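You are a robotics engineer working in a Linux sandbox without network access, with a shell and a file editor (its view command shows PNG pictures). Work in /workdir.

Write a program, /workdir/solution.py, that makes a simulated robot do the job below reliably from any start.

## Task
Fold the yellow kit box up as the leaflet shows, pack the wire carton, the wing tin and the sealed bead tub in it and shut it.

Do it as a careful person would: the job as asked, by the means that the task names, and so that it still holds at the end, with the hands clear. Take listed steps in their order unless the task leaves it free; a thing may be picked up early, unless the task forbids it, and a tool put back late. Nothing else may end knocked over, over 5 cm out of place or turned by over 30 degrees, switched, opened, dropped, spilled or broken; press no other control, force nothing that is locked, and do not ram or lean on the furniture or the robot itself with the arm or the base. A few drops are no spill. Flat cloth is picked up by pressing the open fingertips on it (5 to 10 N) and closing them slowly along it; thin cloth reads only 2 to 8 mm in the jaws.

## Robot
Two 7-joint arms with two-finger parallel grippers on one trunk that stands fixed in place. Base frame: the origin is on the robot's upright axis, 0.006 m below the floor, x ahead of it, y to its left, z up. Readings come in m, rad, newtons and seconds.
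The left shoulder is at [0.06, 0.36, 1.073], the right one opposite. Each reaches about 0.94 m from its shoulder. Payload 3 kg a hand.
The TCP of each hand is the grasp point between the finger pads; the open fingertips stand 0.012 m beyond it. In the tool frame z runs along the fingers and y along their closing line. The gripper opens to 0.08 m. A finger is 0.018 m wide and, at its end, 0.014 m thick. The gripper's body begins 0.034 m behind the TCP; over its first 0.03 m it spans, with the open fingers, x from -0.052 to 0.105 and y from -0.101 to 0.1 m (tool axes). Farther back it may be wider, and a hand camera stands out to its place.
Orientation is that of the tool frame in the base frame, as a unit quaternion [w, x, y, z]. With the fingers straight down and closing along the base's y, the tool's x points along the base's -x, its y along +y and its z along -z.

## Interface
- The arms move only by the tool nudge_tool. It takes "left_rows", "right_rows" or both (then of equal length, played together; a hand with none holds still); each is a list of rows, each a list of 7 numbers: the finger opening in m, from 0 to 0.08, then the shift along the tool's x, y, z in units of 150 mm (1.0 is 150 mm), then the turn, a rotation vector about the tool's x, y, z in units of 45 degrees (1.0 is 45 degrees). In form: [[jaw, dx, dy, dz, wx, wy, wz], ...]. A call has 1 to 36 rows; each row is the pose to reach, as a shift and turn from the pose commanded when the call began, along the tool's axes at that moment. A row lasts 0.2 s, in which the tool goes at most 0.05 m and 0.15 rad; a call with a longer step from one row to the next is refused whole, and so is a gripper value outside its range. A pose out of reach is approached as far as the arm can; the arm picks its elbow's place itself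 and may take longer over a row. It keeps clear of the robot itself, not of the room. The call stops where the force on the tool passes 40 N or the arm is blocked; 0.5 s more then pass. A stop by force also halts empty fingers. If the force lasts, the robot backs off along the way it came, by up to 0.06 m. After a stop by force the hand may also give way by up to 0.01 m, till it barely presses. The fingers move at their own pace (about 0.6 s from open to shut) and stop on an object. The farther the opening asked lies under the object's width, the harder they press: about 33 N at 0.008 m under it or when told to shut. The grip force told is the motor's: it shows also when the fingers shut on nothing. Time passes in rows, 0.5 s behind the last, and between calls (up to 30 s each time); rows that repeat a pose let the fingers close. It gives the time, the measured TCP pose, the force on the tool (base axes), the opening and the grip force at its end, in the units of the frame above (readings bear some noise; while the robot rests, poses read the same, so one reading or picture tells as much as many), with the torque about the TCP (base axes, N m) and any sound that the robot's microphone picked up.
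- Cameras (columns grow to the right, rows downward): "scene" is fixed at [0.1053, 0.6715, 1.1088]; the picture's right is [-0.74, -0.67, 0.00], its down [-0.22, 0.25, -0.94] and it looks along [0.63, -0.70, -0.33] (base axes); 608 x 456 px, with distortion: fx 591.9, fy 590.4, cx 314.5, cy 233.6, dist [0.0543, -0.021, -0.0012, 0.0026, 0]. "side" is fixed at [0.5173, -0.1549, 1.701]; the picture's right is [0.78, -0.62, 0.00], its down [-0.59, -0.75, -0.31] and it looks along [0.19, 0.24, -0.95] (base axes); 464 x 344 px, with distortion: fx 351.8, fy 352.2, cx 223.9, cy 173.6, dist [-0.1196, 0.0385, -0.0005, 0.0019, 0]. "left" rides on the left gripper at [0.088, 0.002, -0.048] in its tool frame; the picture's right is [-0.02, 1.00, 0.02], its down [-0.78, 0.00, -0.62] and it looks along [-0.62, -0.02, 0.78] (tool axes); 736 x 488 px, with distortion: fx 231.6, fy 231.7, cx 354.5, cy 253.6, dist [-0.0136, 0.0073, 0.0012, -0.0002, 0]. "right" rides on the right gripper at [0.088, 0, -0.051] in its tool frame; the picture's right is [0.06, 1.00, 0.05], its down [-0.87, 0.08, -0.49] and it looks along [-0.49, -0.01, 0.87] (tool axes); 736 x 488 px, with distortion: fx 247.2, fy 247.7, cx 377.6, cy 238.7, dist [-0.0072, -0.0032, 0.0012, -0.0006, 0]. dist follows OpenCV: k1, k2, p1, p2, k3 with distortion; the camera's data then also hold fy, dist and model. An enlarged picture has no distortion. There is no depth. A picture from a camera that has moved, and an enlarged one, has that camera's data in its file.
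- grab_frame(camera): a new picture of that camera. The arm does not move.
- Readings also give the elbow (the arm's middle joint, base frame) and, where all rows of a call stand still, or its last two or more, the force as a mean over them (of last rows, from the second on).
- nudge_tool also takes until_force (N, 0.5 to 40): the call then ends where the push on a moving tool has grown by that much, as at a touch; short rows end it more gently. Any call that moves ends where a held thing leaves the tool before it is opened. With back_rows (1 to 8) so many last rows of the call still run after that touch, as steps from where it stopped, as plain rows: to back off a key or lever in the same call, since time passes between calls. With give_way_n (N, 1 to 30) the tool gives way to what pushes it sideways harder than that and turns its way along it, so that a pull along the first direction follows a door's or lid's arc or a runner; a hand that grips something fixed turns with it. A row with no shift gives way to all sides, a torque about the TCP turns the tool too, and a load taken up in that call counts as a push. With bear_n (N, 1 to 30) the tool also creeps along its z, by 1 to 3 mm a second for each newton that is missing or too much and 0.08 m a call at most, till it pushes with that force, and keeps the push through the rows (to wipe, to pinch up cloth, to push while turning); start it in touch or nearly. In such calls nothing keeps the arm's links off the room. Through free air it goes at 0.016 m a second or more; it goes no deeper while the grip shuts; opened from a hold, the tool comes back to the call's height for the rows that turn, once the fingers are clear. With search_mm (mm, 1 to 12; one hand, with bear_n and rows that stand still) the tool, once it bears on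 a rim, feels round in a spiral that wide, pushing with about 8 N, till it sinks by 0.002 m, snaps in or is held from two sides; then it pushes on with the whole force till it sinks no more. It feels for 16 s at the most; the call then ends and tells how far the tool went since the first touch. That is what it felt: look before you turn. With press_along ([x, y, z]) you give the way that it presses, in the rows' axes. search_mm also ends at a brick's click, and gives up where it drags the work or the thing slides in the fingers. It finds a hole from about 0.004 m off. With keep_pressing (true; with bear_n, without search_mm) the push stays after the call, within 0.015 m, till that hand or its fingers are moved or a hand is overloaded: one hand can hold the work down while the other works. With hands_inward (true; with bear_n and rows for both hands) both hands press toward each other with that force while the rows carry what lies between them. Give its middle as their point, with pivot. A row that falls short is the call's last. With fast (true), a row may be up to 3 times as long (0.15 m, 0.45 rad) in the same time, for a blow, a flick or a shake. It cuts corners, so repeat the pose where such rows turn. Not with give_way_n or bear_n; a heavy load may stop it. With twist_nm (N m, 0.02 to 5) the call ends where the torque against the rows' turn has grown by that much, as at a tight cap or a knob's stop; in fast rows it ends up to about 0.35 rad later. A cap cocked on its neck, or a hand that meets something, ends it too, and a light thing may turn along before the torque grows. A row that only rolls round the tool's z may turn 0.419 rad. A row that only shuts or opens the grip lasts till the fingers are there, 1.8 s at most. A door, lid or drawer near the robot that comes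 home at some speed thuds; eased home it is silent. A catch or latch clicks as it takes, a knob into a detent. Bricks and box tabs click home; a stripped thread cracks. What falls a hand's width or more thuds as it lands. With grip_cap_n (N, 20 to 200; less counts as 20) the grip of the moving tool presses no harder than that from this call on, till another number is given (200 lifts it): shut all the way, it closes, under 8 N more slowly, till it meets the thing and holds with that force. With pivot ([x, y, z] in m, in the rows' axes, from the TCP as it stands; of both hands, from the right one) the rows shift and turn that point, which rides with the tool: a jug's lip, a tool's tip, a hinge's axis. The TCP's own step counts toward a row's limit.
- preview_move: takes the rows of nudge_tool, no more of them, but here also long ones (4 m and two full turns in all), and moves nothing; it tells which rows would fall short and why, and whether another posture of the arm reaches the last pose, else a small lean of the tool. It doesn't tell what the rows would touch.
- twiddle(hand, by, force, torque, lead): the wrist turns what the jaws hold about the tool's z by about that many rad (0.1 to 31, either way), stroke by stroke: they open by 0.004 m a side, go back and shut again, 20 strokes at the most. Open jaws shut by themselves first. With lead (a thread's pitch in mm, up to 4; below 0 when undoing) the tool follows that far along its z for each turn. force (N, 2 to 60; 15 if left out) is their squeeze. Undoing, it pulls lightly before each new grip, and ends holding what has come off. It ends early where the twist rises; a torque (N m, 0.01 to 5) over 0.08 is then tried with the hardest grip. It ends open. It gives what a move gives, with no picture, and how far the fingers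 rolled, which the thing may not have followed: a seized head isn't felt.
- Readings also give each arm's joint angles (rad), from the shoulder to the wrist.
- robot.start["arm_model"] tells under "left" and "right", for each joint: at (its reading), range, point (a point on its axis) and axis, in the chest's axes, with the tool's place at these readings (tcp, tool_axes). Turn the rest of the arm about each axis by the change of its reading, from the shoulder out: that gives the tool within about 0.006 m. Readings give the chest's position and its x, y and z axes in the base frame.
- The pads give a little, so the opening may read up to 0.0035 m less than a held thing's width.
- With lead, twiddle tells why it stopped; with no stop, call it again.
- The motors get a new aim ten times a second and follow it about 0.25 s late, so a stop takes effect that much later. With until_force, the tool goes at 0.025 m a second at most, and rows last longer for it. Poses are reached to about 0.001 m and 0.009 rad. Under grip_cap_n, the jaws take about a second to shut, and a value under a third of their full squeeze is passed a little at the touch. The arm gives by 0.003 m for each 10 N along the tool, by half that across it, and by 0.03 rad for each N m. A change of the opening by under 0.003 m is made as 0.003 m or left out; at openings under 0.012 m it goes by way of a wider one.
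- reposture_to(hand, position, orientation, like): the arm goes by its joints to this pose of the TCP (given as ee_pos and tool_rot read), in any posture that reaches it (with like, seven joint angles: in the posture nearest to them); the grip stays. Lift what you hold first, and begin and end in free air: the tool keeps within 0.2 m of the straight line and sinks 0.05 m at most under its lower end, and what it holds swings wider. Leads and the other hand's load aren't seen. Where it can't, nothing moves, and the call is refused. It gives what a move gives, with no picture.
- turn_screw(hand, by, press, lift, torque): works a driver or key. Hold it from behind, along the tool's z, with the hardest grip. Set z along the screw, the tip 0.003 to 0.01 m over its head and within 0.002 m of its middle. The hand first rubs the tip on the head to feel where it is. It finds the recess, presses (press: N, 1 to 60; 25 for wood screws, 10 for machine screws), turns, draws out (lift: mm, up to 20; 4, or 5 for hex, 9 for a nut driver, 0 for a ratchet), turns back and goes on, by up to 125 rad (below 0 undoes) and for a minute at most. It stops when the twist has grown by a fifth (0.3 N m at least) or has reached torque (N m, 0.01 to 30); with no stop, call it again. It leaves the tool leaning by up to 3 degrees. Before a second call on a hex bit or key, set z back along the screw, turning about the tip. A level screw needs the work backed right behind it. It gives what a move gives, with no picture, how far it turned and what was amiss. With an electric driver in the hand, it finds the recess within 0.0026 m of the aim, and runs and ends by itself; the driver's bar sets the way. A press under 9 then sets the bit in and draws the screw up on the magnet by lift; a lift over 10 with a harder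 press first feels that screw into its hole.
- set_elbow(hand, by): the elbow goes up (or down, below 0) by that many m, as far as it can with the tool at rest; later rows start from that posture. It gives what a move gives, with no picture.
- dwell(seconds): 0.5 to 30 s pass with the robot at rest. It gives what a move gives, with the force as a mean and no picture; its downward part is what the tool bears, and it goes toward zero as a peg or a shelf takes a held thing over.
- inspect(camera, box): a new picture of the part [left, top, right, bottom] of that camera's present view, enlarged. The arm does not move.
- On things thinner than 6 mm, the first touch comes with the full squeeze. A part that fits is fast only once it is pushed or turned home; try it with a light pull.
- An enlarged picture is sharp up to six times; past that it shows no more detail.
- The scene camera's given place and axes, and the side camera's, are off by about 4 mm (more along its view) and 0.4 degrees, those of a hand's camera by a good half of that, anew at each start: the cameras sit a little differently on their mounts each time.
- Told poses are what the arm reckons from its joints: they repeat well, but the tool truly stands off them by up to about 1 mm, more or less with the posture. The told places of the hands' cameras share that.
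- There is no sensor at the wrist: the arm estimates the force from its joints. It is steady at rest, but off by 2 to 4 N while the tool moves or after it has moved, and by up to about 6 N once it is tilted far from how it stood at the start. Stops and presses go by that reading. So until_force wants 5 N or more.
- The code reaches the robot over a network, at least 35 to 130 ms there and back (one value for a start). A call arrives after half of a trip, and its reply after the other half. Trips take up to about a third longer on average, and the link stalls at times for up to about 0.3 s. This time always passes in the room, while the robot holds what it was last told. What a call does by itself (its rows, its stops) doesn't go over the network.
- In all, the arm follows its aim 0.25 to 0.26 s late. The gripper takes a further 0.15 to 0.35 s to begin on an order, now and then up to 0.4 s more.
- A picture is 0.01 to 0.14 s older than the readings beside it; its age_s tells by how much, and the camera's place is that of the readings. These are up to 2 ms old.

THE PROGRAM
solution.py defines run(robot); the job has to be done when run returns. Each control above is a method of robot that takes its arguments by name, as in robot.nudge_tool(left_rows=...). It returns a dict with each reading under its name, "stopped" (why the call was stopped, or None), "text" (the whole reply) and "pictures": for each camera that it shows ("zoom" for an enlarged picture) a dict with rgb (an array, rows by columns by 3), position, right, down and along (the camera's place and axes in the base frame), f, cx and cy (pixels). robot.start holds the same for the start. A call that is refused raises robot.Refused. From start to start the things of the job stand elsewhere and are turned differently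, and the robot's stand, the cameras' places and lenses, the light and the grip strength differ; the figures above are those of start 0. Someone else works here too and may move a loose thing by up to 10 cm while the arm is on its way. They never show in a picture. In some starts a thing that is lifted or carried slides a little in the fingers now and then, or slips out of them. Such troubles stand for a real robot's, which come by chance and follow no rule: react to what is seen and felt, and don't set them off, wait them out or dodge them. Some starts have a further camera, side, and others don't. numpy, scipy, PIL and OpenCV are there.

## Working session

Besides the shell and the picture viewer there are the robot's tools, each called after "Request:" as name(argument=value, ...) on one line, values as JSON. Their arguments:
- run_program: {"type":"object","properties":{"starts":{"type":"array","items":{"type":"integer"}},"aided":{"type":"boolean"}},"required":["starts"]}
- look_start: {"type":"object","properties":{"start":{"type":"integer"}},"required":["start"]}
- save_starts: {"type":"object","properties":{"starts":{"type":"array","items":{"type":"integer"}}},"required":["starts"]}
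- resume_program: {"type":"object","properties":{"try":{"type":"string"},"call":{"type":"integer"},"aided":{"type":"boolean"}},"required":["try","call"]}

Start 0 reads:
time: 0.0
left_ee_pos: [0.5716, 0.1879, 0.9915]
left_tool_rot: [0.0, -0.001, 1.0, 0.0]
left_contact_force: [0.0, 0.0, 0.0]
left_wrist_torque: [0.0, 0.0, 0.0]
left_opening: 0.08
left_finger_force: 0.1
left_joint angles: [0.218, 0.072, 0.106, 2.199, -0.01, 0.871, 0.333]
left_elbow: [0.1601, 0.3289, 1.382]
right_ee_pos: [0.4574, -0.2341, 0.9789]
right_tool_rot: [0.0, 0.0, 1.0, 0.0]
right_contact_force: [0.0, 0.0, 0.0]
right_wrist_torque: [0.0, 0.0, 0.0]
right_opening: 0.08
right_finger_force: 0.1
right_joint angles: [0.159, -0.26, 0.15, 2.615, 0.054, 0.784, 0.267]
right_elbow: [0.0561, -0.3482, 1.3991]
chest position: [-0.0001, -0.0, 1.073]
chest axes: [[1.0, 0.0, 0.0], [0.0, 1.0, 0.0], [0.0, 0.0, 1.0]]
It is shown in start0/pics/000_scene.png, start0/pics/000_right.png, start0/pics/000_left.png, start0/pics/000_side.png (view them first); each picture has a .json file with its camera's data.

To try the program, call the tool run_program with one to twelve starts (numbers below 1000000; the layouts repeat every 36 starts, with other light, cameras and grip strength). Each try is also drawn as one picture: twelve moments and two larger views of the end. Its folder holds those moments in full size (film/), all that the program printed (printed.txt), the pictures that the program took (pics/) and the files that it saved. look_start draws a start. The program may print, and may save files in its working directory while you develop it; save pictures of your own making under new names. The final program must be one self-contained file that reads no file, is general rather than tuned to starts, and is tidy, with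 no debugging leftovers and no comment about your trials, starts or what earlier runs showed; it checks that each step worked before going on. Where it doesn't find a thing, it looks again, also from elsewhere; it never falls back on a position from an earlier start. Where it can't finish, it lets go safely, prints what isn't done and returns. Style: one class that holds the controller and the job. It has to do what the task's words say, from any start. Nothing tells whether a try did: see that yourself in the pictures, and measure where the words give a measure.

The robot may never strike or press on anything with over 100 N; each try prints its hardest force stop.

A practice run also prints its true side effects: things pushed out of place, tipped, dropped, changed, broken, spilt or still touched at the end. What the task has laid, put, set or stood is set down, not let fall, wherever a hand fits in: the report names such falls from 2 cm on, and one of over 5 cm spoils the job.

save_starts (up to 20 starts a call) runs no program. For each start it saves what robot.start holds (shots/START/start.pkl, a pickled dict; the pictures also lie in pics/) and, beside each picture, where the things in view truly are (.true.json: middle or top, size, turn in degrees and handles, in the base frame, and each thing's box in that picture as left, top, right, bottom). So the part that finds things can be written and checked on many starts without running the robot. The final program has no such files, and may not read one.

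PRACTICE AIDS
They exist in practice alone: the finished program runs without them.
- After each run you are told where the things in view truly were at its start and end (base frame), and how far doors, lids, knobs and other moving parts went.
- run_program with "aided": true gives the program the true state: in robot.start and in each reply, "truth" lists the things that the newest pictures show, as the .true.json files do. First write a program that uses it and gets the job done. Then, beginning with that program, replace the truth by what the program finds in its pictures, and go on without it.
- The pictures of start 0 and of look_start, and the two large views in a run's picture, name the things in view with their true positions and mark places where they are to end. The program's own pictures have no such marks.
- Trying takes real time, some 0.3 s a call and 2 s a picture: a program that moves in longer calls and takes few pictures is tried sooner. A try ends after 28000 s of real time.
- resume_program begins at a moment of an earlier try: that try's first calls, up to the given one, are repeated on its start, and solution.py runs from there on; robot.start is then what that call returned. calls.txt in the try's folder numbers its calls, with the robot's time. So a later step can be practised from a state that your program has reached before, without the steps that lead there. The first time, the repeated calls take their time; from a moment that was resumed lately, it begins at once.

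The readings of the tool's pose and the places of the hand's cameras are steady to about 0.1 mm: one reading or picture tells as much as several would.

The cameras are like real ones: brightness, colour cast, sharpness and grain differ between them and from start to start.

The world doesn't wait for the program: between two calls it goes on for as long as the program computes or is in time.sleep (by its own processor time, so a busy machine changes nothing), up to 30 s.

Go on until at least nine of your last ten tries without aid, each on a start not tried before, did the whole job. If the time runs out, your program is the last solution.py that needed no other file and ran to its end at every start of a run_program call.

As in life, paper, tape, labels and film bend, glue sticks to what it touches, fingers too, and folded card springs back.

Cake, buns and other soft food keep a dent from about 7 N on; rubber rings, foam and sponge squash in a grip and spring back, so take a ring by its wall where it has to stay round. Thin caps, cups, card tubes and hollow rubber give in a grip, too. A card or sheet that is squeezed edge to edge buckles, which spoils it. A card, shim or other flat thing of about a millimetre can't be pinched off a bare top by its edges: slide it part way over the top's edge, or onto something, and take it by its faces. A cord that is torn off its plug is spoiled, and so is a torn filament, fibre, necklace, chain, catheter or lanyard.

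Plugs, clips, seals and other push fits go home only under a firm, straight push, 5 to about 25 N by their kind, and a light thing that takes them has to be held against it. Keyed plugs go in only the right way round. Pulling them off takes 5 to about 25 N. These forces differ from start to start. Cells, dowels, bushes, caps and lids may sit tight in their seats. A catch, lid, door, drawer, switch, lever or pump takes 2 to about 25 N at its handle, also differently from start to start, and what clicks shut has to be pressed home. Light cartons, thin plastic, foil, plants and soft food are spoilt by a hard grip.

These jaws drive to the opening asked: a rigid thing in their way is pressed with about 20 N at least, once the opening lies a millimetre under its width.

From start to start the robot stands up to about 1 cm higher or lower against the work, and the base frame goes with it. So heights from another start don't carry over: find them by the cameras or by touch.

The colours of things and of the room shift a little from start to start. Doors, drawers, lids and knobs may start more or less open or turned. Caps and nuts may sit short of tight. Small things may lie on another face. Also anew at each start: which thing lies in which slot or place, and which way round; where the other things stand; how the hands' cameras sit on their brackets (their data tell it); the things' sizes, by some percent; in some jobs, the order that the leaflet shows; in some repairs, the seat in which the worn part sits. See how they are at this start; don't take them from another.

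```bash
cd /workdir; ls -laR . | head -50; for f in start0/pics/*.json; do echo $f; cat $f; echo; done; nproc; free -g; python3 -V
```

```text
.:
total 16
drwxr-xr-x  4 agent agent 4096 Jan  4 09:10 .
drwxr-xr-x 22 root  root  4096 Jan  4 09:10 ..
drwxr-xr-x  2 agent agent 4096 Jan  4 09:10 pics
drwxr-xr-x  3 agent agent 4096 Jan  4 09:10 start0

./pics:
total 8
drwxr-xr-x 2 agent agent 4096 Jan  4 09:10 .
drwxr-xr-x 4 agent agent 4096 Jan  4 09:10 ..

./start0:
total 12
drwxr-xr-x 3 agent agent 4096 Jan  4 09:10 .
drwxr-xr-x 4 agent agent 4096 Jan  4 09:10 ..
drwxr-xr-x 2 agent agent 4096 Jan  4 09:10 pics

./start0/pics:
total 1764
drwxr-xr-x 2 agent agent   4096 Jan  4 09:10 .
drwxr-xr-x 3 agent agent   4096 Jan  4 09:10 ..
-rw-r--r-- 1 agent agent    279 Jan  1  1970 000_left.json
-rw-r--r-- 1 agent agent 487127 Jan  1  1970 000_left.png
-rw-r--r-- 1 agent agent    277 Jan  1  1970 000_right.json
-rw-r--r-- 1 agent agent 547872 Jan  1  1970 000_right.png
-rw-r--r-- 1 agent agent    276 Jan  1  1970 000_scene.json
-rw-r--r-- 1 agent agent 480191 Jan  1  1970 000_scene.png
-rw-r--r-- 1 agent agent    276 Jan  1  1970 000_side.json
-rw-r--r-- 1 agent agent 260278 Jan  1  1970 000_side.png
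start0/pics/000_left.json
{"position": [0.4833, 0.1885, 1.0401], "right": [0.0189, 0.9997, -0.0169], "down": [0.7833, -0.0043, 0.6218], "along": [0.6215, -0.0251, -0.7831], "f": 231.6, "cx": 354.5, "cy": 253.6, "fy": 231.7, "dist": [-0.0136, 0.0073, 0.0012, -0.0002, 0], "model": "radial", "age_s": 0.014}
start0/pics/000_right.json
{"position": [0.3688, -0.2345, 1.0306], "right": [-0.0593, 0.997, -0.05], "down": [0.8702, 0.0762, 0.4866], "along": [0.4889, -0.0146, -0.8722], "f": 247.2, "cx": 377.6, "cy": 238.7, "fy": 247.7, "dist": [-0.0072, -0.0032, 0.0012, -0.0006, 0], "model": "radial", "age_s": 0.05}
start0/pics/000_scene.json
{"position": [0.1053, 0.6715, 1.1088], "right": [-0.7442, -0.668, 0.0], "down": [-0.2236, 0.2491, -0.9423], "along": [0.6294, -0.7013, -0.3347], "f": 591.9, "cx": 314.5, "cy": 233.6, "fy": 590.4, "dist": [0.0543, -0.021, -0.0012, 0.0026, 0], "model": "radial", "age_s": 0.035}
start0/pics/000_side.json
{"position": [0.5173, -0.1549, 1.701], "right": [0.7833, -0.6216, 0.0], "down": [-0.5913, -0.7451, -0.3087], "along": [0.1919, 0.2418, -0.9512], "f": 351.8, "cx": 223.9, "cy": 173.6, "fy": 352.2, "dist": [-0.1196, 0.0385, -0.0005, 0.0019, 0], "model": "radial", "age_s": 0.02}
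2
               total        used        free      shared  buff/cache   available
Mem:               3           0           3           0           0           3
Swap:              0           0           0
Python 3.13.15
```

View /workdir/start0/pics/000_scene.png

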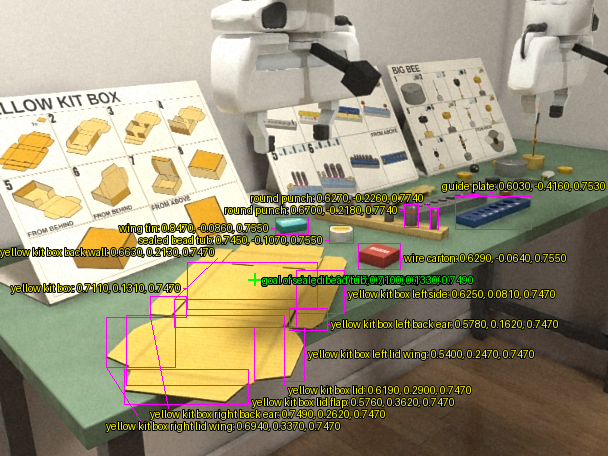

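View /workdir/start0/pics/000_right.png

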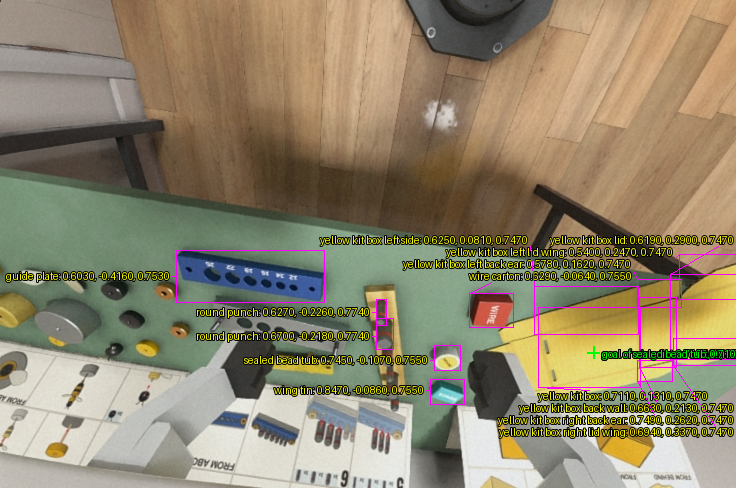

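View /workdir/start0/pics/000_left.png

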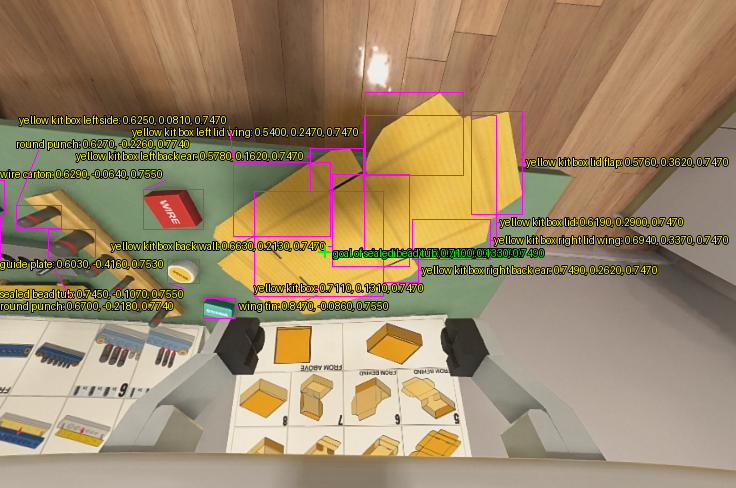

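View /workdir/start0/pics/000_side.png

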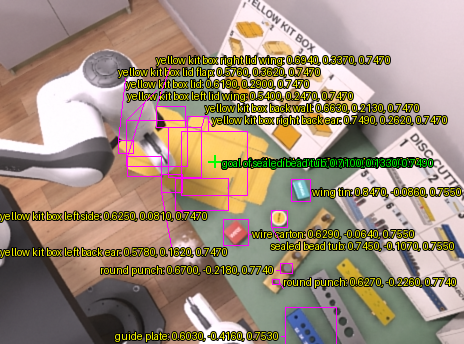

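Request:
save_starts(starts=[0,1,2,3,4,5,6,7,8,9,10,11,12,13,14,15,16,17,18,19])

```text
shots/0: start.pkl, pics/000_scene.true.json, pics/000_right.true.json, pics/000_left.true.json, pics/000_side.true.json
shots/1: start.pkl, pics/000_scene.true.json, pics/000_right.true.json, pics/000_left.true.json, pics/000_side.true.json
shots/2: start.pkl, pics/000_scene.true.json, pics/000_right.true.json, pics/000_left.true.json, pics/000_side.true.json
shots/3: start.pkl, pics/000_scene.true.json, pics/000_right.true.json, pics/000_left.true.json, pics/000_side.true.json
shots/4: start.pkl, pics/000_scene.true.json, pics/000_right.true.json, pics/000_left.true.json, pics/000_side.true.json
shots/5: start.pkl, pics/000_scene.true.json, pics/000_right.true.json, pics/000_left.true.json, pics/000_side.true.json
shots/6: start.pkl, pics/000_scene.true.json, pics/000_right.true.json, pics/000_left.true.json, pics/000_side.true.json
shots/7: start.pkl, pics/000_scene.true.json, pics/000_right.true.json, pics/000_left.true.json, pics/000_side.true.json
shots/8: start.pkl, pics/000_scene.true.json, pics/000_right.true.json, pics/000_left.true.json, pics/000_side.true.json
shots/9: start.pkl, pics/000_scene.true.json, pics/000_right.true.json, pics/000_left.true.json, pics/000_side.true.json
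shots/10: start.pkl, pics/000_scene.true.json, pics/000_right.true.json, pics/000_left.true.json, pics/000_side.true.json
shots/11: start.pkl, pics/000_scene.true.json, pics/000_right.true.json, pics/000_left.true.json, pics/000_side.true.json
shots/12: start.pkl, pics/000_scene.true.json, pics/000_right.true.json, pics/000_left.true.json, pics/000_side.true.json
shots/13: start.pkl, pics/000_scene.true.json, pics/000_right.true.json, pics/000_left.true.json, pics/000_side.true.json
shots/14: start.pkl, pics/000_scene.true.json, pics/000_right.true.json, pics/000_left.true.json, pics/000_side.true.json
shots/15: start.pkl, pics/000_scene.true.json, pics/000_right.true.json, pics/000_left.true.json, pics/000_side.true.json
shots/16: start.pkl, pics/000_scene.true.json, pics/000_right.true.json, pics/000_left.true.json, pics/000_side.true.json
shots/17: start.pkl, pics/000_scene.true.json, pics/000_right.true.json, pics/000_left.true.json, pics/000_side.true.json
shots/18: start.pkl, pics/000_scene.true.json, pics/000_right.true.json, pics/000_left.true.json, pics/000_side.true.json
shots/19: start.pkl, pics/000_scene.true.json, pics/000_right.true.json, pics/000_left.true.json, pics/000_side.true.json
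```

```bash
cd /workdir; cat > solution.py <<'E'
import pickle
def run(robot):
    print(robot.start.keys())
    print(robot.start["text"])
    print(robot.start["arm_model"])
    for t in robot.start.get("truth", []): print(t)
    for cam, box in [("scene",[0,80,240,300]),("scene",[0,90,110,200]),("scene",[100,80,210,190]),("scene",[0,160,110,270]),("scene",[90,140,230,250]),("scene",[100,230,370,420]),("left",[200,80,540,330]),("left",[220,310,480,460]),("side",[210,0,380,170])]:
        r = robot.inspect(camera=cam, box=box)
        print(r["text"]); print({k:(v.shape if hasattr(v,'shape') else v) for k,v in r["pictures"]["zoom"].items()})
E
```

```text
(no output)
```

Request:
run_program(starts=[0], aided=true)

```text
start 0: the program ran to its end; ended at 1 s after 9 calls; force stops 0; side effects: none; picture: runs/002_start0/film.png
truly, at the start (base frame, m): yellow kit box middle [0.711, 0.131, 0.747], turned 30.0 degrees; wire carton middle [0.629, -0.064, 0.755], turned 3.0 degrees; yellow kit box inside top [0.71, 0.133, 0.749], turned 30.0 degrees; wing tin middle [0.847, -0.086, 0.755], turned -113.0 degrees; sealed bead tub middle [0.745, -0.107, 0.755], turned -141.0 degrees; yellow kit box left back ear middle [0.578, 0.162, 0.747], turned to 0.0 degrees (shut 90.0, open 0.0); yellow kit box left lid wing middle [0.54, 0.247, 0.747], turned to 0.0 degrees (shut 90.0, open 0.0); yellow kit box back wall middle [0.663, 0.213, 0.747], turned to -0.0 degrees (shut 90.0, open 0.0); round punch middle [0.627, -0.226, 0.774], turned -80.0 degrees; yellow kit box lid middle [0.619, 0.29, 0.747], turned to -0.0 degrees (shut 90.0, open 0.0); yellow kit box left side middle [0.625, 0.081, 0.747], turned to 0.0 degrees (shut 90.0, open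 0.0); round punch middle [0.67, -0.218, 0.774], turned -80.0 degrees; yellow kit box lid flap middle [0.576, 0.362, 0.747], turned to 0.0 degrees (shut 90.0, open 0.0); yellow kit box right back ear middle [0.749, 0.262, 0.747], turned to 0.0 degrees (shut 90.0, open 0.0); yellow kit box right lid wing middle [0.694, 0.337, 0.747], turned to 0.0 degrees (shut 90.0, open 0.0); guide plate middle [0.603, -0.416, 0.753], turned -96.0 degrees
truly, at the end (base frame, m): yellow kit box middle [0.711, 0.131, 0.747], turned 30.0 degrees; wire carton middle [0.629, -0.064, 0.755], turned 3.0 degrees; yellow kit box inside top [0.71, 0.133, 0.749], turned 30.0 degrees; wing tin middle [0.847, -0.086, 0.755], turned -113.0 degrees; sealed bead tub middle [0.745, -0.107, 0.755], turned -141.0 degrees; yellow kit box left back ear middle [0.578, 0.162, 0.747], turned to 0.0 degrees (shut 90.0, open 0.0); yellow kit box left lid wing middle [0.54, 0.247, 0.747], turned to 0.0 degrees (shut 90.0, open 0.0); yellow kit box back wall middle [0.663, 0.213, 0.747], turned to -0.0 degrees (shut 90.0, open 0.0); round punch middle [0.627, -0.226, 0.774], turned -80.0 degrees; yellow kit box lid middle [0.619, 0.29, 0.747], turned to -0.0 degrees (shut 90.0, open 0.0); yellow kit box left side middle [0.625, 0.081, 0.747], turned to 0.0 degrees (shut 90.0, open 0.0); round punch middle [0.67, -0.218, 0.774], turned -80.0 degrees; yellow kit box lid flap middle [0.576, 0.362, 0.747], turned to 0.0 degrees (shut 90.0, open 0.0); yellow kit box right back ear middle [0.749, 0.262, 0.747], turned to 0.0 degrees (shut 90.0, open 0.0); yellow kit box right lid wing middle [0.694, 0.337, 0.747], turned to 0.0 degrees (shut 90.0, open 0.0); guide plate middle [0.603, -0.416, 0.753], turned -96.0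 degrees
truly, parts that move: yellow kit box left back ear turns from 90 (shut) to 0 (open) degrees: 0 at the start, 0 to 0 on the way, 0 at the end; yellow kit box left lid wing turns from 90 (shut) to 0 (open) degrees: 0 at the start, 0 to 0 on the way, 0 at the end; yellow kit box back wall turns from 90 (shut) to 0 (open) degrees: -0 at the start, -0 to -0 on the way, -0 at the end; yellow kit box lid turns from 90 (shut) to 0 (open) degrees: -0 at the start, -0 to -0 on the way, -0 at the end; yellow kit box left side turns from 90 (shut) to 0 (open) degrees: 0 at the start, 0 to 0 on the way, 0 at the end; yellow kit box lid flap turns from 90 (shut) to 0 (open) degrees: 0 at the start, 0 to 0 on the way, 0 at the end; yellow kit box right back ear turns from 90 (shut) to 0 (open) degrees: 0 at the start, 0 to 0 on the way, 0 at the end; yellow kit box right lid wing turns from 90 (shut) to 0 (open) degrees: 0 at the start, 0 to 0 on the way, 0 at the end
: [0.75, 0.798]}
{'name': 'yellow kit box lid flap', 'centre': [0.576, 0.362, 0.747], 'handles': [[0.571, 0.372, 0.747]], 'moves': 'turns', 'axis': [0.86, 0.5, 0.0], 'pivot': [0.585, 0.347, 0.747], 'now': 0.0, 'shut_open': [90.0, 0.0]}
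{'name': 'yellow kit box right back ear', 'centre': [0.749, 0.262, 0.747], 'handles': [[0.736, 0.276, 0.747]], 'moves': 'turns', 'axis': [0.86, 0.5, 0.0], 'pivot': [0.763, 0.24, 0.747], 'now': 0.0, 'shut_open': [90.0, 0.0]}
{'name': 'yellow kit box right lid wing', 'centre': [0.694, 0.337, 0.747], 'handles': [[0.699, 0.352, 0.747]], 'moves': 'turns', 'axis': [0.5, -0.86, 0.0], 'pivot': [0.681, 0.326, 0.747], 'now': 0.0, 'shut_open': [90.0, 0.0]}
{'name': 'guide plate', 'centre': [0.603, -0.416, 0.753], 'size': [0.203, 0.043, 0.015], 'yaw': -96.0, 'tilt': 0, 'foot_top_z': [0.746, 0.761]}
2.07 times; it has an f, cx and cy of its own
{'position': (3,), 'right': (3,), 'down': (3,), 'along': (3,), 'f': 1223.4, 'cx': 648.3, 'cy': 316.8, 'age_s': 0.035, 'rgb': (454, 608, 3)}
4.14 times; it has an f, cx and cy of its own
{'position': (3,), 'right': (3,), 'down': (3,), 'along': (3,), 'f': 2453.2, 'cx': 1300.1, 'cy': 591.5, 'age_s': 0.018, 'rgb': (454, 608, 3)}
4.14 times; it has an f, cx and cy of its own
{'position': (3,), 'right': (3,), 'down': (3,), 'along': (3,), 'f': 2449.5, 'cx': 961.4, 'cy': 634.0, 'age_s': 0.024, 'rgb': (454, 608, 3)}
4.14 times; it has an f, cx and cy of its own
{'position': (3,), 'right': (3,), 'down': (3,), 'along': (3,), 'f': 2451.4, 'cx': 1299.2, 'cy': 303.5, 'age_s': 0.03, 'rgb': (454, 608, 3)}
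4.13 times; it has an f, cx and cy of its own
{'position': (3,), 'right': (3,), 'down': (3,), 'along': (3,), 'f': 2444.0, 'cx': 939.7, 'cy': 386.5, 'age_s': 0.047, 'rgb': (454, 608, 3)}
2.26 times; it has an f, cx and cy of its own
{'position': (3,), 'right': (3,), 'down': (3,), 'along': (3,), 'f': 1337.5, 'cx': 482.7, 'cy': 20.9, 'age_s': 0.02, 'rgb': (454, 608, 3)}
1.93 times; it has an f, cx and cy of its own
{'position': (3,), 'right': (3,), 'down': (3,), 'along': (3,), 'f': 447.3, 'cx': 337.6, 'cy': 338.5, 'age_s': 0.039, 'rgb': (486, 736, 3)}
2.82 times; it has an f, cx and cy of its own
{'position': (3,), 'right': (3,), 'down': (3,), 'along': (3,), 'f': 652.8, 'cx': 380.5, 'cy': -128.0, 'age_s': 0.035, 'rgb': (486, 736, 3)}
1.95 times; it has an f, cx and cy of its own
{'position': (3,), 'right': (3,), 'down': (3,), 'along': (3,), 'f': 687.3, 'cx': 86.5, 'cy': 354.9, 'age_s': 0.014, 'rgb': (348, 464, 3)}
```

```bash
cd /workdir; ls -R runs/002_start0; cat runs/002_start0/printed.txt | head -60; cat runs/002_start0/calls.txt; cat shots/0/pics/000_left.true.json
```

```text
runs/002_start0:
calls.txt
film
film.png
pics
printed.txt
solution.py

runs/002_start0/film:
00_0s.png
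01_0s.png
02_0s.png
03_0s.png
04_0s.png
05_0s.png
06_1s.png
07_1s.png
08_1s.png
09_1s.png
10_1s.png
11_1s.png

runs/002_start0/pics:
000_left.json
000_left.png
000_right.json
000_right.png
000_scene.json
000_scene.png
000_side.json
000_side.png
001_zoom.json
001_zoom.png
002_zoom.json
002_zoom.png
003_zoom.json
003_zoom.png
004_zoom.json
004_zoom.png
005_zoom.json
005_zoom.png
006_zoom.json
006_zoom.png
007_zoom.json
007_zoom.png
008_zoom.json
008_zoom.png
009_zoom.json
009_zoom.png
dict_keys(['stopped', 'text', 'time', 'left_ee_pos', 'left_tool_rot', 'left_contact_force', 'left_wrist_torque', 'left_opening', 'left_finger_force', 'left_joint angles', 'left_elbow', 'right_ee_pos', 'right_tool_rot', 'right_contact_force', 'right_wrist_torque', 'right_opening', 'right_finger_force', 'right_joint angles', 'right_elbow', 'chest position', 'chest axes', 'truth', 'pictures', 'arm_model'])
time: 0.0
left_ee_pos: [0.5716, 0.1879, 0.9915]
left_tool_rot: [0.0, -0.001, 1.0, 0.0]
left_contact_force: [0.0, 0.0, 0.0]
left_wrist_torque: [0.0, 0.0, 0.0]
left_opening: 0.08
left_finger_force: 0.1
left_joint angles: [0.218, 0.072, 0.106, 2.199, -0.01, 0.871, 0.333]
left_elbow: [0.1601, 0.3289, 1.382]
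right_ee_pos: [0.4574, -0.2341, 0.9789]
right_tool_rot: [0.0, 0.0, 1.0, 0.0]
right_contact_force: [0.0, 0.0, 0.0]
right_wrist_torque: [0.0, 0.0, 0.0]
right_opening: 0.08
right_finger_force: 0.1
right_joint angles: [0.159, -0.26, 0.15, 2.615, 0.054, 0.784, 0.267]
right_elbow: [0.0561, -0.3482, 1.3991]
chest position: [-0.0001, -0.0, 1.073]
chest axes: [[1.0, 0.0, 0.0], [0.0, 1.0, 0.0], [0.0, 0.0, 1.0]]
{'left': {'at': [0.21834, 0.07121, 0.10734, 2.19877, -0.011, 0.87162, 0.33353], 'range': [[-2.86234, 2.86234], [-1.72788, 1.72788], [-2.86234, 2.86234], [0.10472, 3.03687], [-2.86234, 2.86234], [-0.57596, 3.12414], [-3.64774, 2.07694]], 'point': [[0.06, 0.36, 0.0], [0.06, 0.36, 0.0], [0.0819, 0.3551, 0.3152], [0.1599, 0.3288, 0.3094], [0.4883, 0.2165, 0.1255], [0.4883, 0.2165, 0.1255], [0.5716, 0.1878, 0.0186]], 'axis': [[0.0, 0.0, -1.0], [0.2167, 0.9762, 0.0], [-0.0695, 0.0154, -0.9975], [0.3197, 0.9475, -0.0076], [-0.7239, 0.2494, 0.6432], [0.3264, 0.9452, 0.0008], [-0.0006, -0.0006, 1.0]], 'slides': [False, False, False, False, False, False, False], 'tcp': [0.5716, 0.1879, -0.0814], 'tool_axes': [[-1.0, -0.0011, -0.0006], [-0.0011, 1.0, 0.0006], [0.0006, 0.0006, -1.0]]}, 'right': {'at': [0.1597, -0.26005, 0.14975, 2.61503, 0.05411, 0.78435, 0.26616], 'range': [[-2.86234, 2.86234], [-1.72788, 1.72788], [-2.86234, 2.86234], [0.10472, 3.03687], [-2.86234, 2.86234], [-0.57596, 3.12414], [-3.64774, 2.07694]], 'point': [[0.06, -0.36, 0.0], [0.06, -0.36, 0.0], [-0.0202, -0.3729, 0.3054], [0.0557, -0.3482, 0.3264], [0.3725, -0.2573, 0.1128], [0.3725, -0.2573, 0.1128], [0.4574, -0.2341, 0.0058]], 'axis': [[0.0, 0.0, 1.0], [-0.159, 0.9873, 0.0], [-0.2538, -0.0409, 0.9664], [-0.2996, 0.9533, -0.0384], [0.6816, 0.1857, -0.7078], [-0.263, 0.9648, -0.0002], [0.0002, -0.0001, -1.0]], 'slides':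 [False, False, False, False, False, False, False], 'tcp': [0.4574, -0.2341, -0.0942], 'tool_axes': [[-1.0, 0.0, -0.0002], [0.0, 1.0, -0.0001], [0.0002, -0.0001, -1.0]]}}
{'name': 'yellow kit box', 'centre': [0.711, 0.131, 0.747], 'size': [0.153, 0.143, 0.003], 'yaw': 30.0, 'tilt': 0, 'foot_top_z': [0.746, 0.749]}
{'name': 'wire carton', 'centre': [0.629, -0.064, 0.755], 'size': [0.048, 0.048, 0.019], 'yaw': 3.0, 'tilt': 0, 'foot_top_z': [0.746, 0.765]}
{'name': 'yellow kit box inside', 'top': [0.71, 0.133, 0.749], 'size': [0.126, 0.106], 'yaw': 30.0}
{'name': 'wing tin', 'centre': [0.847, -0.086, 0.755], 'size': [0.053, 0.037, 0.018], 'yaw': -113.0, 'tilt': 0, 'foot_top_z': [0.746, 0.763]}
{'name': 'sealed bead tub', 'centre': [0.745, -0.107, 0.755], 'size': [0.042, 0.042, 0.019], 'yaw': -141.0, 'tilt': 0, 'foot_top_z': [0.746, 0.765]}
{'name': 'yellow kit box left back ear', 'centre': [0.578, 0.162, 0.747], 'handles': [[0.576, 0.183, 0.747]], 'moves': 'turns', 'axis': [0.86, 0.5, 0.0], 'pivot': [0.59, 0.14, 0.747], 'now': 0.0, 'shut_open': [90.0, 0.0]}
{'name': 'yellow kit box left lid wing', 'centre': [0.54, 0.247, 0.747], 'handles': [[0.525, 0.25, 0.747]], 'moves': 'turns', 'axis': [-0.5, 0.86, 0.0], 'pivot': [0.556, 0.253, 0.747], 'now': 0.0, 'shut_open': [90.0, 0.0]}
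{'name': 'yellow kit box back wall', 'centre': [0.663, 0.213, 0.747], 'moves': 'turns', 'axis': [0.86, 0.5, 0.0], 'pivot': [0.675, 0.193, 0.747], 'now': -0.0, 'shut_open': [90.0, 0.0]}
{'name': 'round punch', 'centre': [0.627, -0.226, 0.774], 'size': [0.013, 0.013, 0.047], 'yaw': -80.0, 'tilt': 0, 'foot_top_z': [0.75, 0.798]}
{'name': 'yellow kit box lid', 'centre': [0.619, 0.29, 0.747], 'moves': 'turns', 'axis': [0.86, 0.5, 0.0], 'pivot': [0.652, 0.232, 0.747], 'now': -0.0, 'shut_open': [90.0, 0.0]}
{'name': 'yellow kit box left side', 'centre': [0.625, 0.081, 0.747], 'moves': 'turns', 'axis': [-0.5, 0.86, 0.0], 'pivot': [0.645, 0.093, 0.747], 'now': 0.0, 'shut_open': [90.0, 0.0]}
{'name': 'round punch', 'centre': [0.67, -0.218, 0.774], 'size': [0.024, 0.024, 0.047], 'yaw': -80.0, 'tilt': 0, 'foot_top_z': [0.75, 0.798]}
{'name': 'yellow kit box lid flap', 'centre': [0.576, 0.362, 0.747], 'handles': [[0.571, 0.372, 0.747]], 'moves': 'turns', 'axis': [0.86, 0.5, 0.0], 'pivot': [0.585, 0.347, 0.747], 'now': 0.0, 'shut_open': [90.0, 0.0]}
{'name': 'yellow kit box right back ear', 'centre': [0.749, 0.262, 0.747], 'handles': [[0.736, 0.276, 0.747]], 'moves': 'turns', 'axis': [0.86, 0.5, 0.0], 'pivot': [0.763, 0.24, 0.747], 'now': 0.0, 'shut_open': [90.0, 0.0]}
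{'name': 'yellow kit box right lid wing', 'centre': [0.694, 0.337, 0.747], 'handles': [[0.699, 0.352, 0.747]], 'moves': 'turns', 'axis': [0.5, -0.86, 0.0], 'pivot': [0.681, 0.326, 0.747], 'now': 0.0, 'shut_open': [90.0, 0.0]}
{'name': 'guide plate', 'centre': [0.603, -0.416, 0.753], 'size': [0.203, 0.043, 0.015], 'yaw': -96.0, 'tilt': 0, 'foot_top_z': [0.746, 0.761]}
2.07 times; it has an f, cx and cy of its own
{'position': (3,), 'right': (3,), 'down': (3,), 'along': (3,), 'f': 1223.4, 'cx': 648.3, 'cy': 316.8, 'age_s': 0.035, 'rgb': (454, 608, 3)}
4.14 times; it has an f, cx and cy of its own
{'position': (3,), 'right': (3,), 'down': (3,), 'along': (3,), 'f': 2453.2, 'cx': 1300.1, 'cy': 591.5, 'age_s': 0.018, 'rgb': (454, 608, 3)}
4.14 times; it has an f, cx and cy of its own
{'position': (3,), 'right': (3,), 'down': (3,), 'along': (3,), 'f': 2449.5, 'cx': 961.4, 'cy': 634.0, 'age_s': 0.024, 'rgb': (454, 608, 3)}
4.14 times; it has an f, cx and cy of its own
{'position': (3,), 'right': (3,), 'down': (3,), 'along': (3,), 'f': 2451.4, 'cx': 1299.2, 'cy': 303.5, 'age_s': 0.03, 'rgb': (454, 608, 3)}
4.13 times; it has an f, cx and cy of its own
{'position': (3,), 'right': (3,), 'down': (3,), 'along': (3,), 'f': 2444.0, 'cx': 939.7, 'cy': 386.5, 'age_s': 0.047, 'rgb': (454, 608, 3)}
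2.26 times; it has an f, cx and cy of its own
{'position': (3,), 'right': (3,), 'down': (3,), 'along': (3,), 'f': 1337.5, 'cx': 482.7, 'cy': 20.9, 'age_s': 0.02, 'rgb': (454, 608, 3)}
1.93 times; it has an f, cx and cy of its own
{'position': (3,), 'right': (3,), 'down': (3,), 'along': (3,), 'f': 447.3, 'cx': 337.6, 'cy': 338.5, 'age_s': 0.039, 'rgb': (486, 736, 3)}
2.82 times; it has an f, cx and cy of its own
{'position': (3,), 'right': (3,), 'down': (3,), 'along': (3,), 'f': 652.8, 'cx': 380.5, 'cy': -128.0, 'age_s': 0.035, 'rgb': (486, 736, 3)}
1.95 times; it has an f, cx and cy of its own
{'position': (3,), 'right': (3,), 'down': (3,), 'along': (3,), 'f': 687.3, 'cx': 86.5, 'cy': 354.9, 'age_s': 0.014, 'rgb': (348, 464, 3)}
1 0.1 s inspect
2 0.2 s inspect
3 0.4 s inspect
4 0.5 s inspect
5 0.7 s inspect
6 0.8 s inspect
7 1.0 s inspect
8 1.1 s inspect
9 1.2 s inspect
{"time_s": 0.0, "things": [{"name": "yellow kit box", "centre": [0.711, 0.131, 0.747], "size": [0.153, 0.143, 0.003], "yaw": 30.0, "tilt": 0, "foot_top_z": [0.746, 0.749], "box": [254, 191, 383, 296]}, {"name": "wire carton", "centre": [0.629, -0.064, 0.755], "size": [0.048, 0.048, 0.019], "yaw": 3.0, "tilt": 0, "foot_top_z": [0.746, 0.765], "box": [143, 189, 203, 229]}, {"name": "yellow kit box inside", "top": [0.71, 0.133, 0.749], "size": [0.126, 0.106], "yaw": 30.0}, {"name": "wing tin", "centre": [0.847, -0.086, 0.755], "size": [0.053, 0.037, 0.018], "yaw": -113.0, "tilt": 0, "foot_top_z": [0.746, 0.763], "box": [203, 298, 235, 318]}, {"name": "sealed bead tub", "centre": [0.745, -0.107, 0.755], "size": [0.042, 0.042, 0.019], "yaw": -141.0, "tilt": 0, "foot_top_z": [0.746, 0.765], "box": [167, 259, 199, 283]}, {"name": "yellow kit box left back ear", "centre": [0.578, 0.162, 0.747], "handles": [[0.576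, 0.183, 0.747]], "moves": "turns", "axis": [0.86, 0.5, 0.0], "pivot": [0.59, 0.14, 0.747], "now": 0.0, "shut_open": [90.0, 0.0], "box": [310, 148, 363, 191]}, {"name": "yellow kit box left lid wing", "centre": [0.54, 0.247, 0.747], "handles": [[0.525, 0.25, 0.747]], "moves": "turns", "axis": [-0.5, 0.86, 0.0], "pivot": [0.556, 0.253, 0.747], "now": 0.0, "shut_open": [90.0, 0.0], "box": [365, 92, 463, 175]}, {"name": "yellow kit box back wall", "centre": [0.663, 0.213, 0.747], "moves": "turns", "axis": [0.86, 0.5, 0.0], "pivot": [0.675, 0.193, 0.747], "now": -0.0, "shut_open": [90.0, 0.0], "box": [332, 174, 409, 266]}, {"name": "round punch", "centre": [0.627, -0.226, 0.774], "size": [0.013, 0.013, 0.047], "yaw": -80.0, "tilt": 0, "foot_top_z": [0.75, 0.798], "box": [16, 205, 61, 228]}, {"name": "yellow kit box lid", "centre": [0.619, 0.29, 0.747], "moves": "turns", "axis": [0.86, 0.5, 0.0], "pivot": [0.652, 0.232, 0.747], "now": -0.0, "shut_open": [90.0, 0.0], "box": [364, 115, 496, 254]}, {"name": "yellow kit box left side", "centre": [0.625, 0.081, 0.747], "moves": "turns", "axis": [-0.5, 0.86, 0.0], "pivot": [0.645, 0.093, 0.747], "now": 0.0, "shut_open": [90.0, 0.0], "box": [233, 162, 330, 236]}, {"name": "round punch", "centre": [0.67, -0.218, 0.774], "size": [0.024, 0.024, 0.047], "yaw": -80.0, "tilt": 0, "foot_top_z": [0.75, 0.798], "box": [48, 229, 95, 257]}, {"name": "yellow kit box lid flap", "centre": [0.576, 0.362, 0.747], "handles": [[0.571, 0.372, 0.747]], "moves": "turns", "axis": [0.86, 0.5, 0.0], "pivot": [0.585, 0.347, 0.747], "now": 0.0, "shut_open": [90.0, 0.0], "box": [471, 111, 522, 214]}, {"name": "yellow kit box right back ear", "centre": [0.749, 0.262, 0.747], "handles": [[0.736, 0.276, 0.747]], "moves": "turns", "axis": [0.86, 0.5, 0.0], "pivot":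 [0.763, 0.24, 0.747], "now": 0.0, "shut_open": [90.0, 0.0], "box": [383, 255, 418, 282]}, {"name": "yellow kit box right lid wing", "centre": [0.694, 0.337, 0.747], "handles": [[0.699, 0.352, 0.747]], "moves": "turns", "axis": [0.5, -0.86, 0.0], "pivot": [0.681, 0.326, 0.747], "now": 0.0, "shut_open": [90.0, 0.0], "box": [412, 219, 490, 259]}, {"name": "guide plate", "centre": [0.603, -0.416, 0.753], "size": [0.203, 0.043, 0.015], "yaw": -96.0, "tilt": 0, "foot_top_z": [0.746, 0.761], "box": [-41, 180, 4, 215]}]}
```

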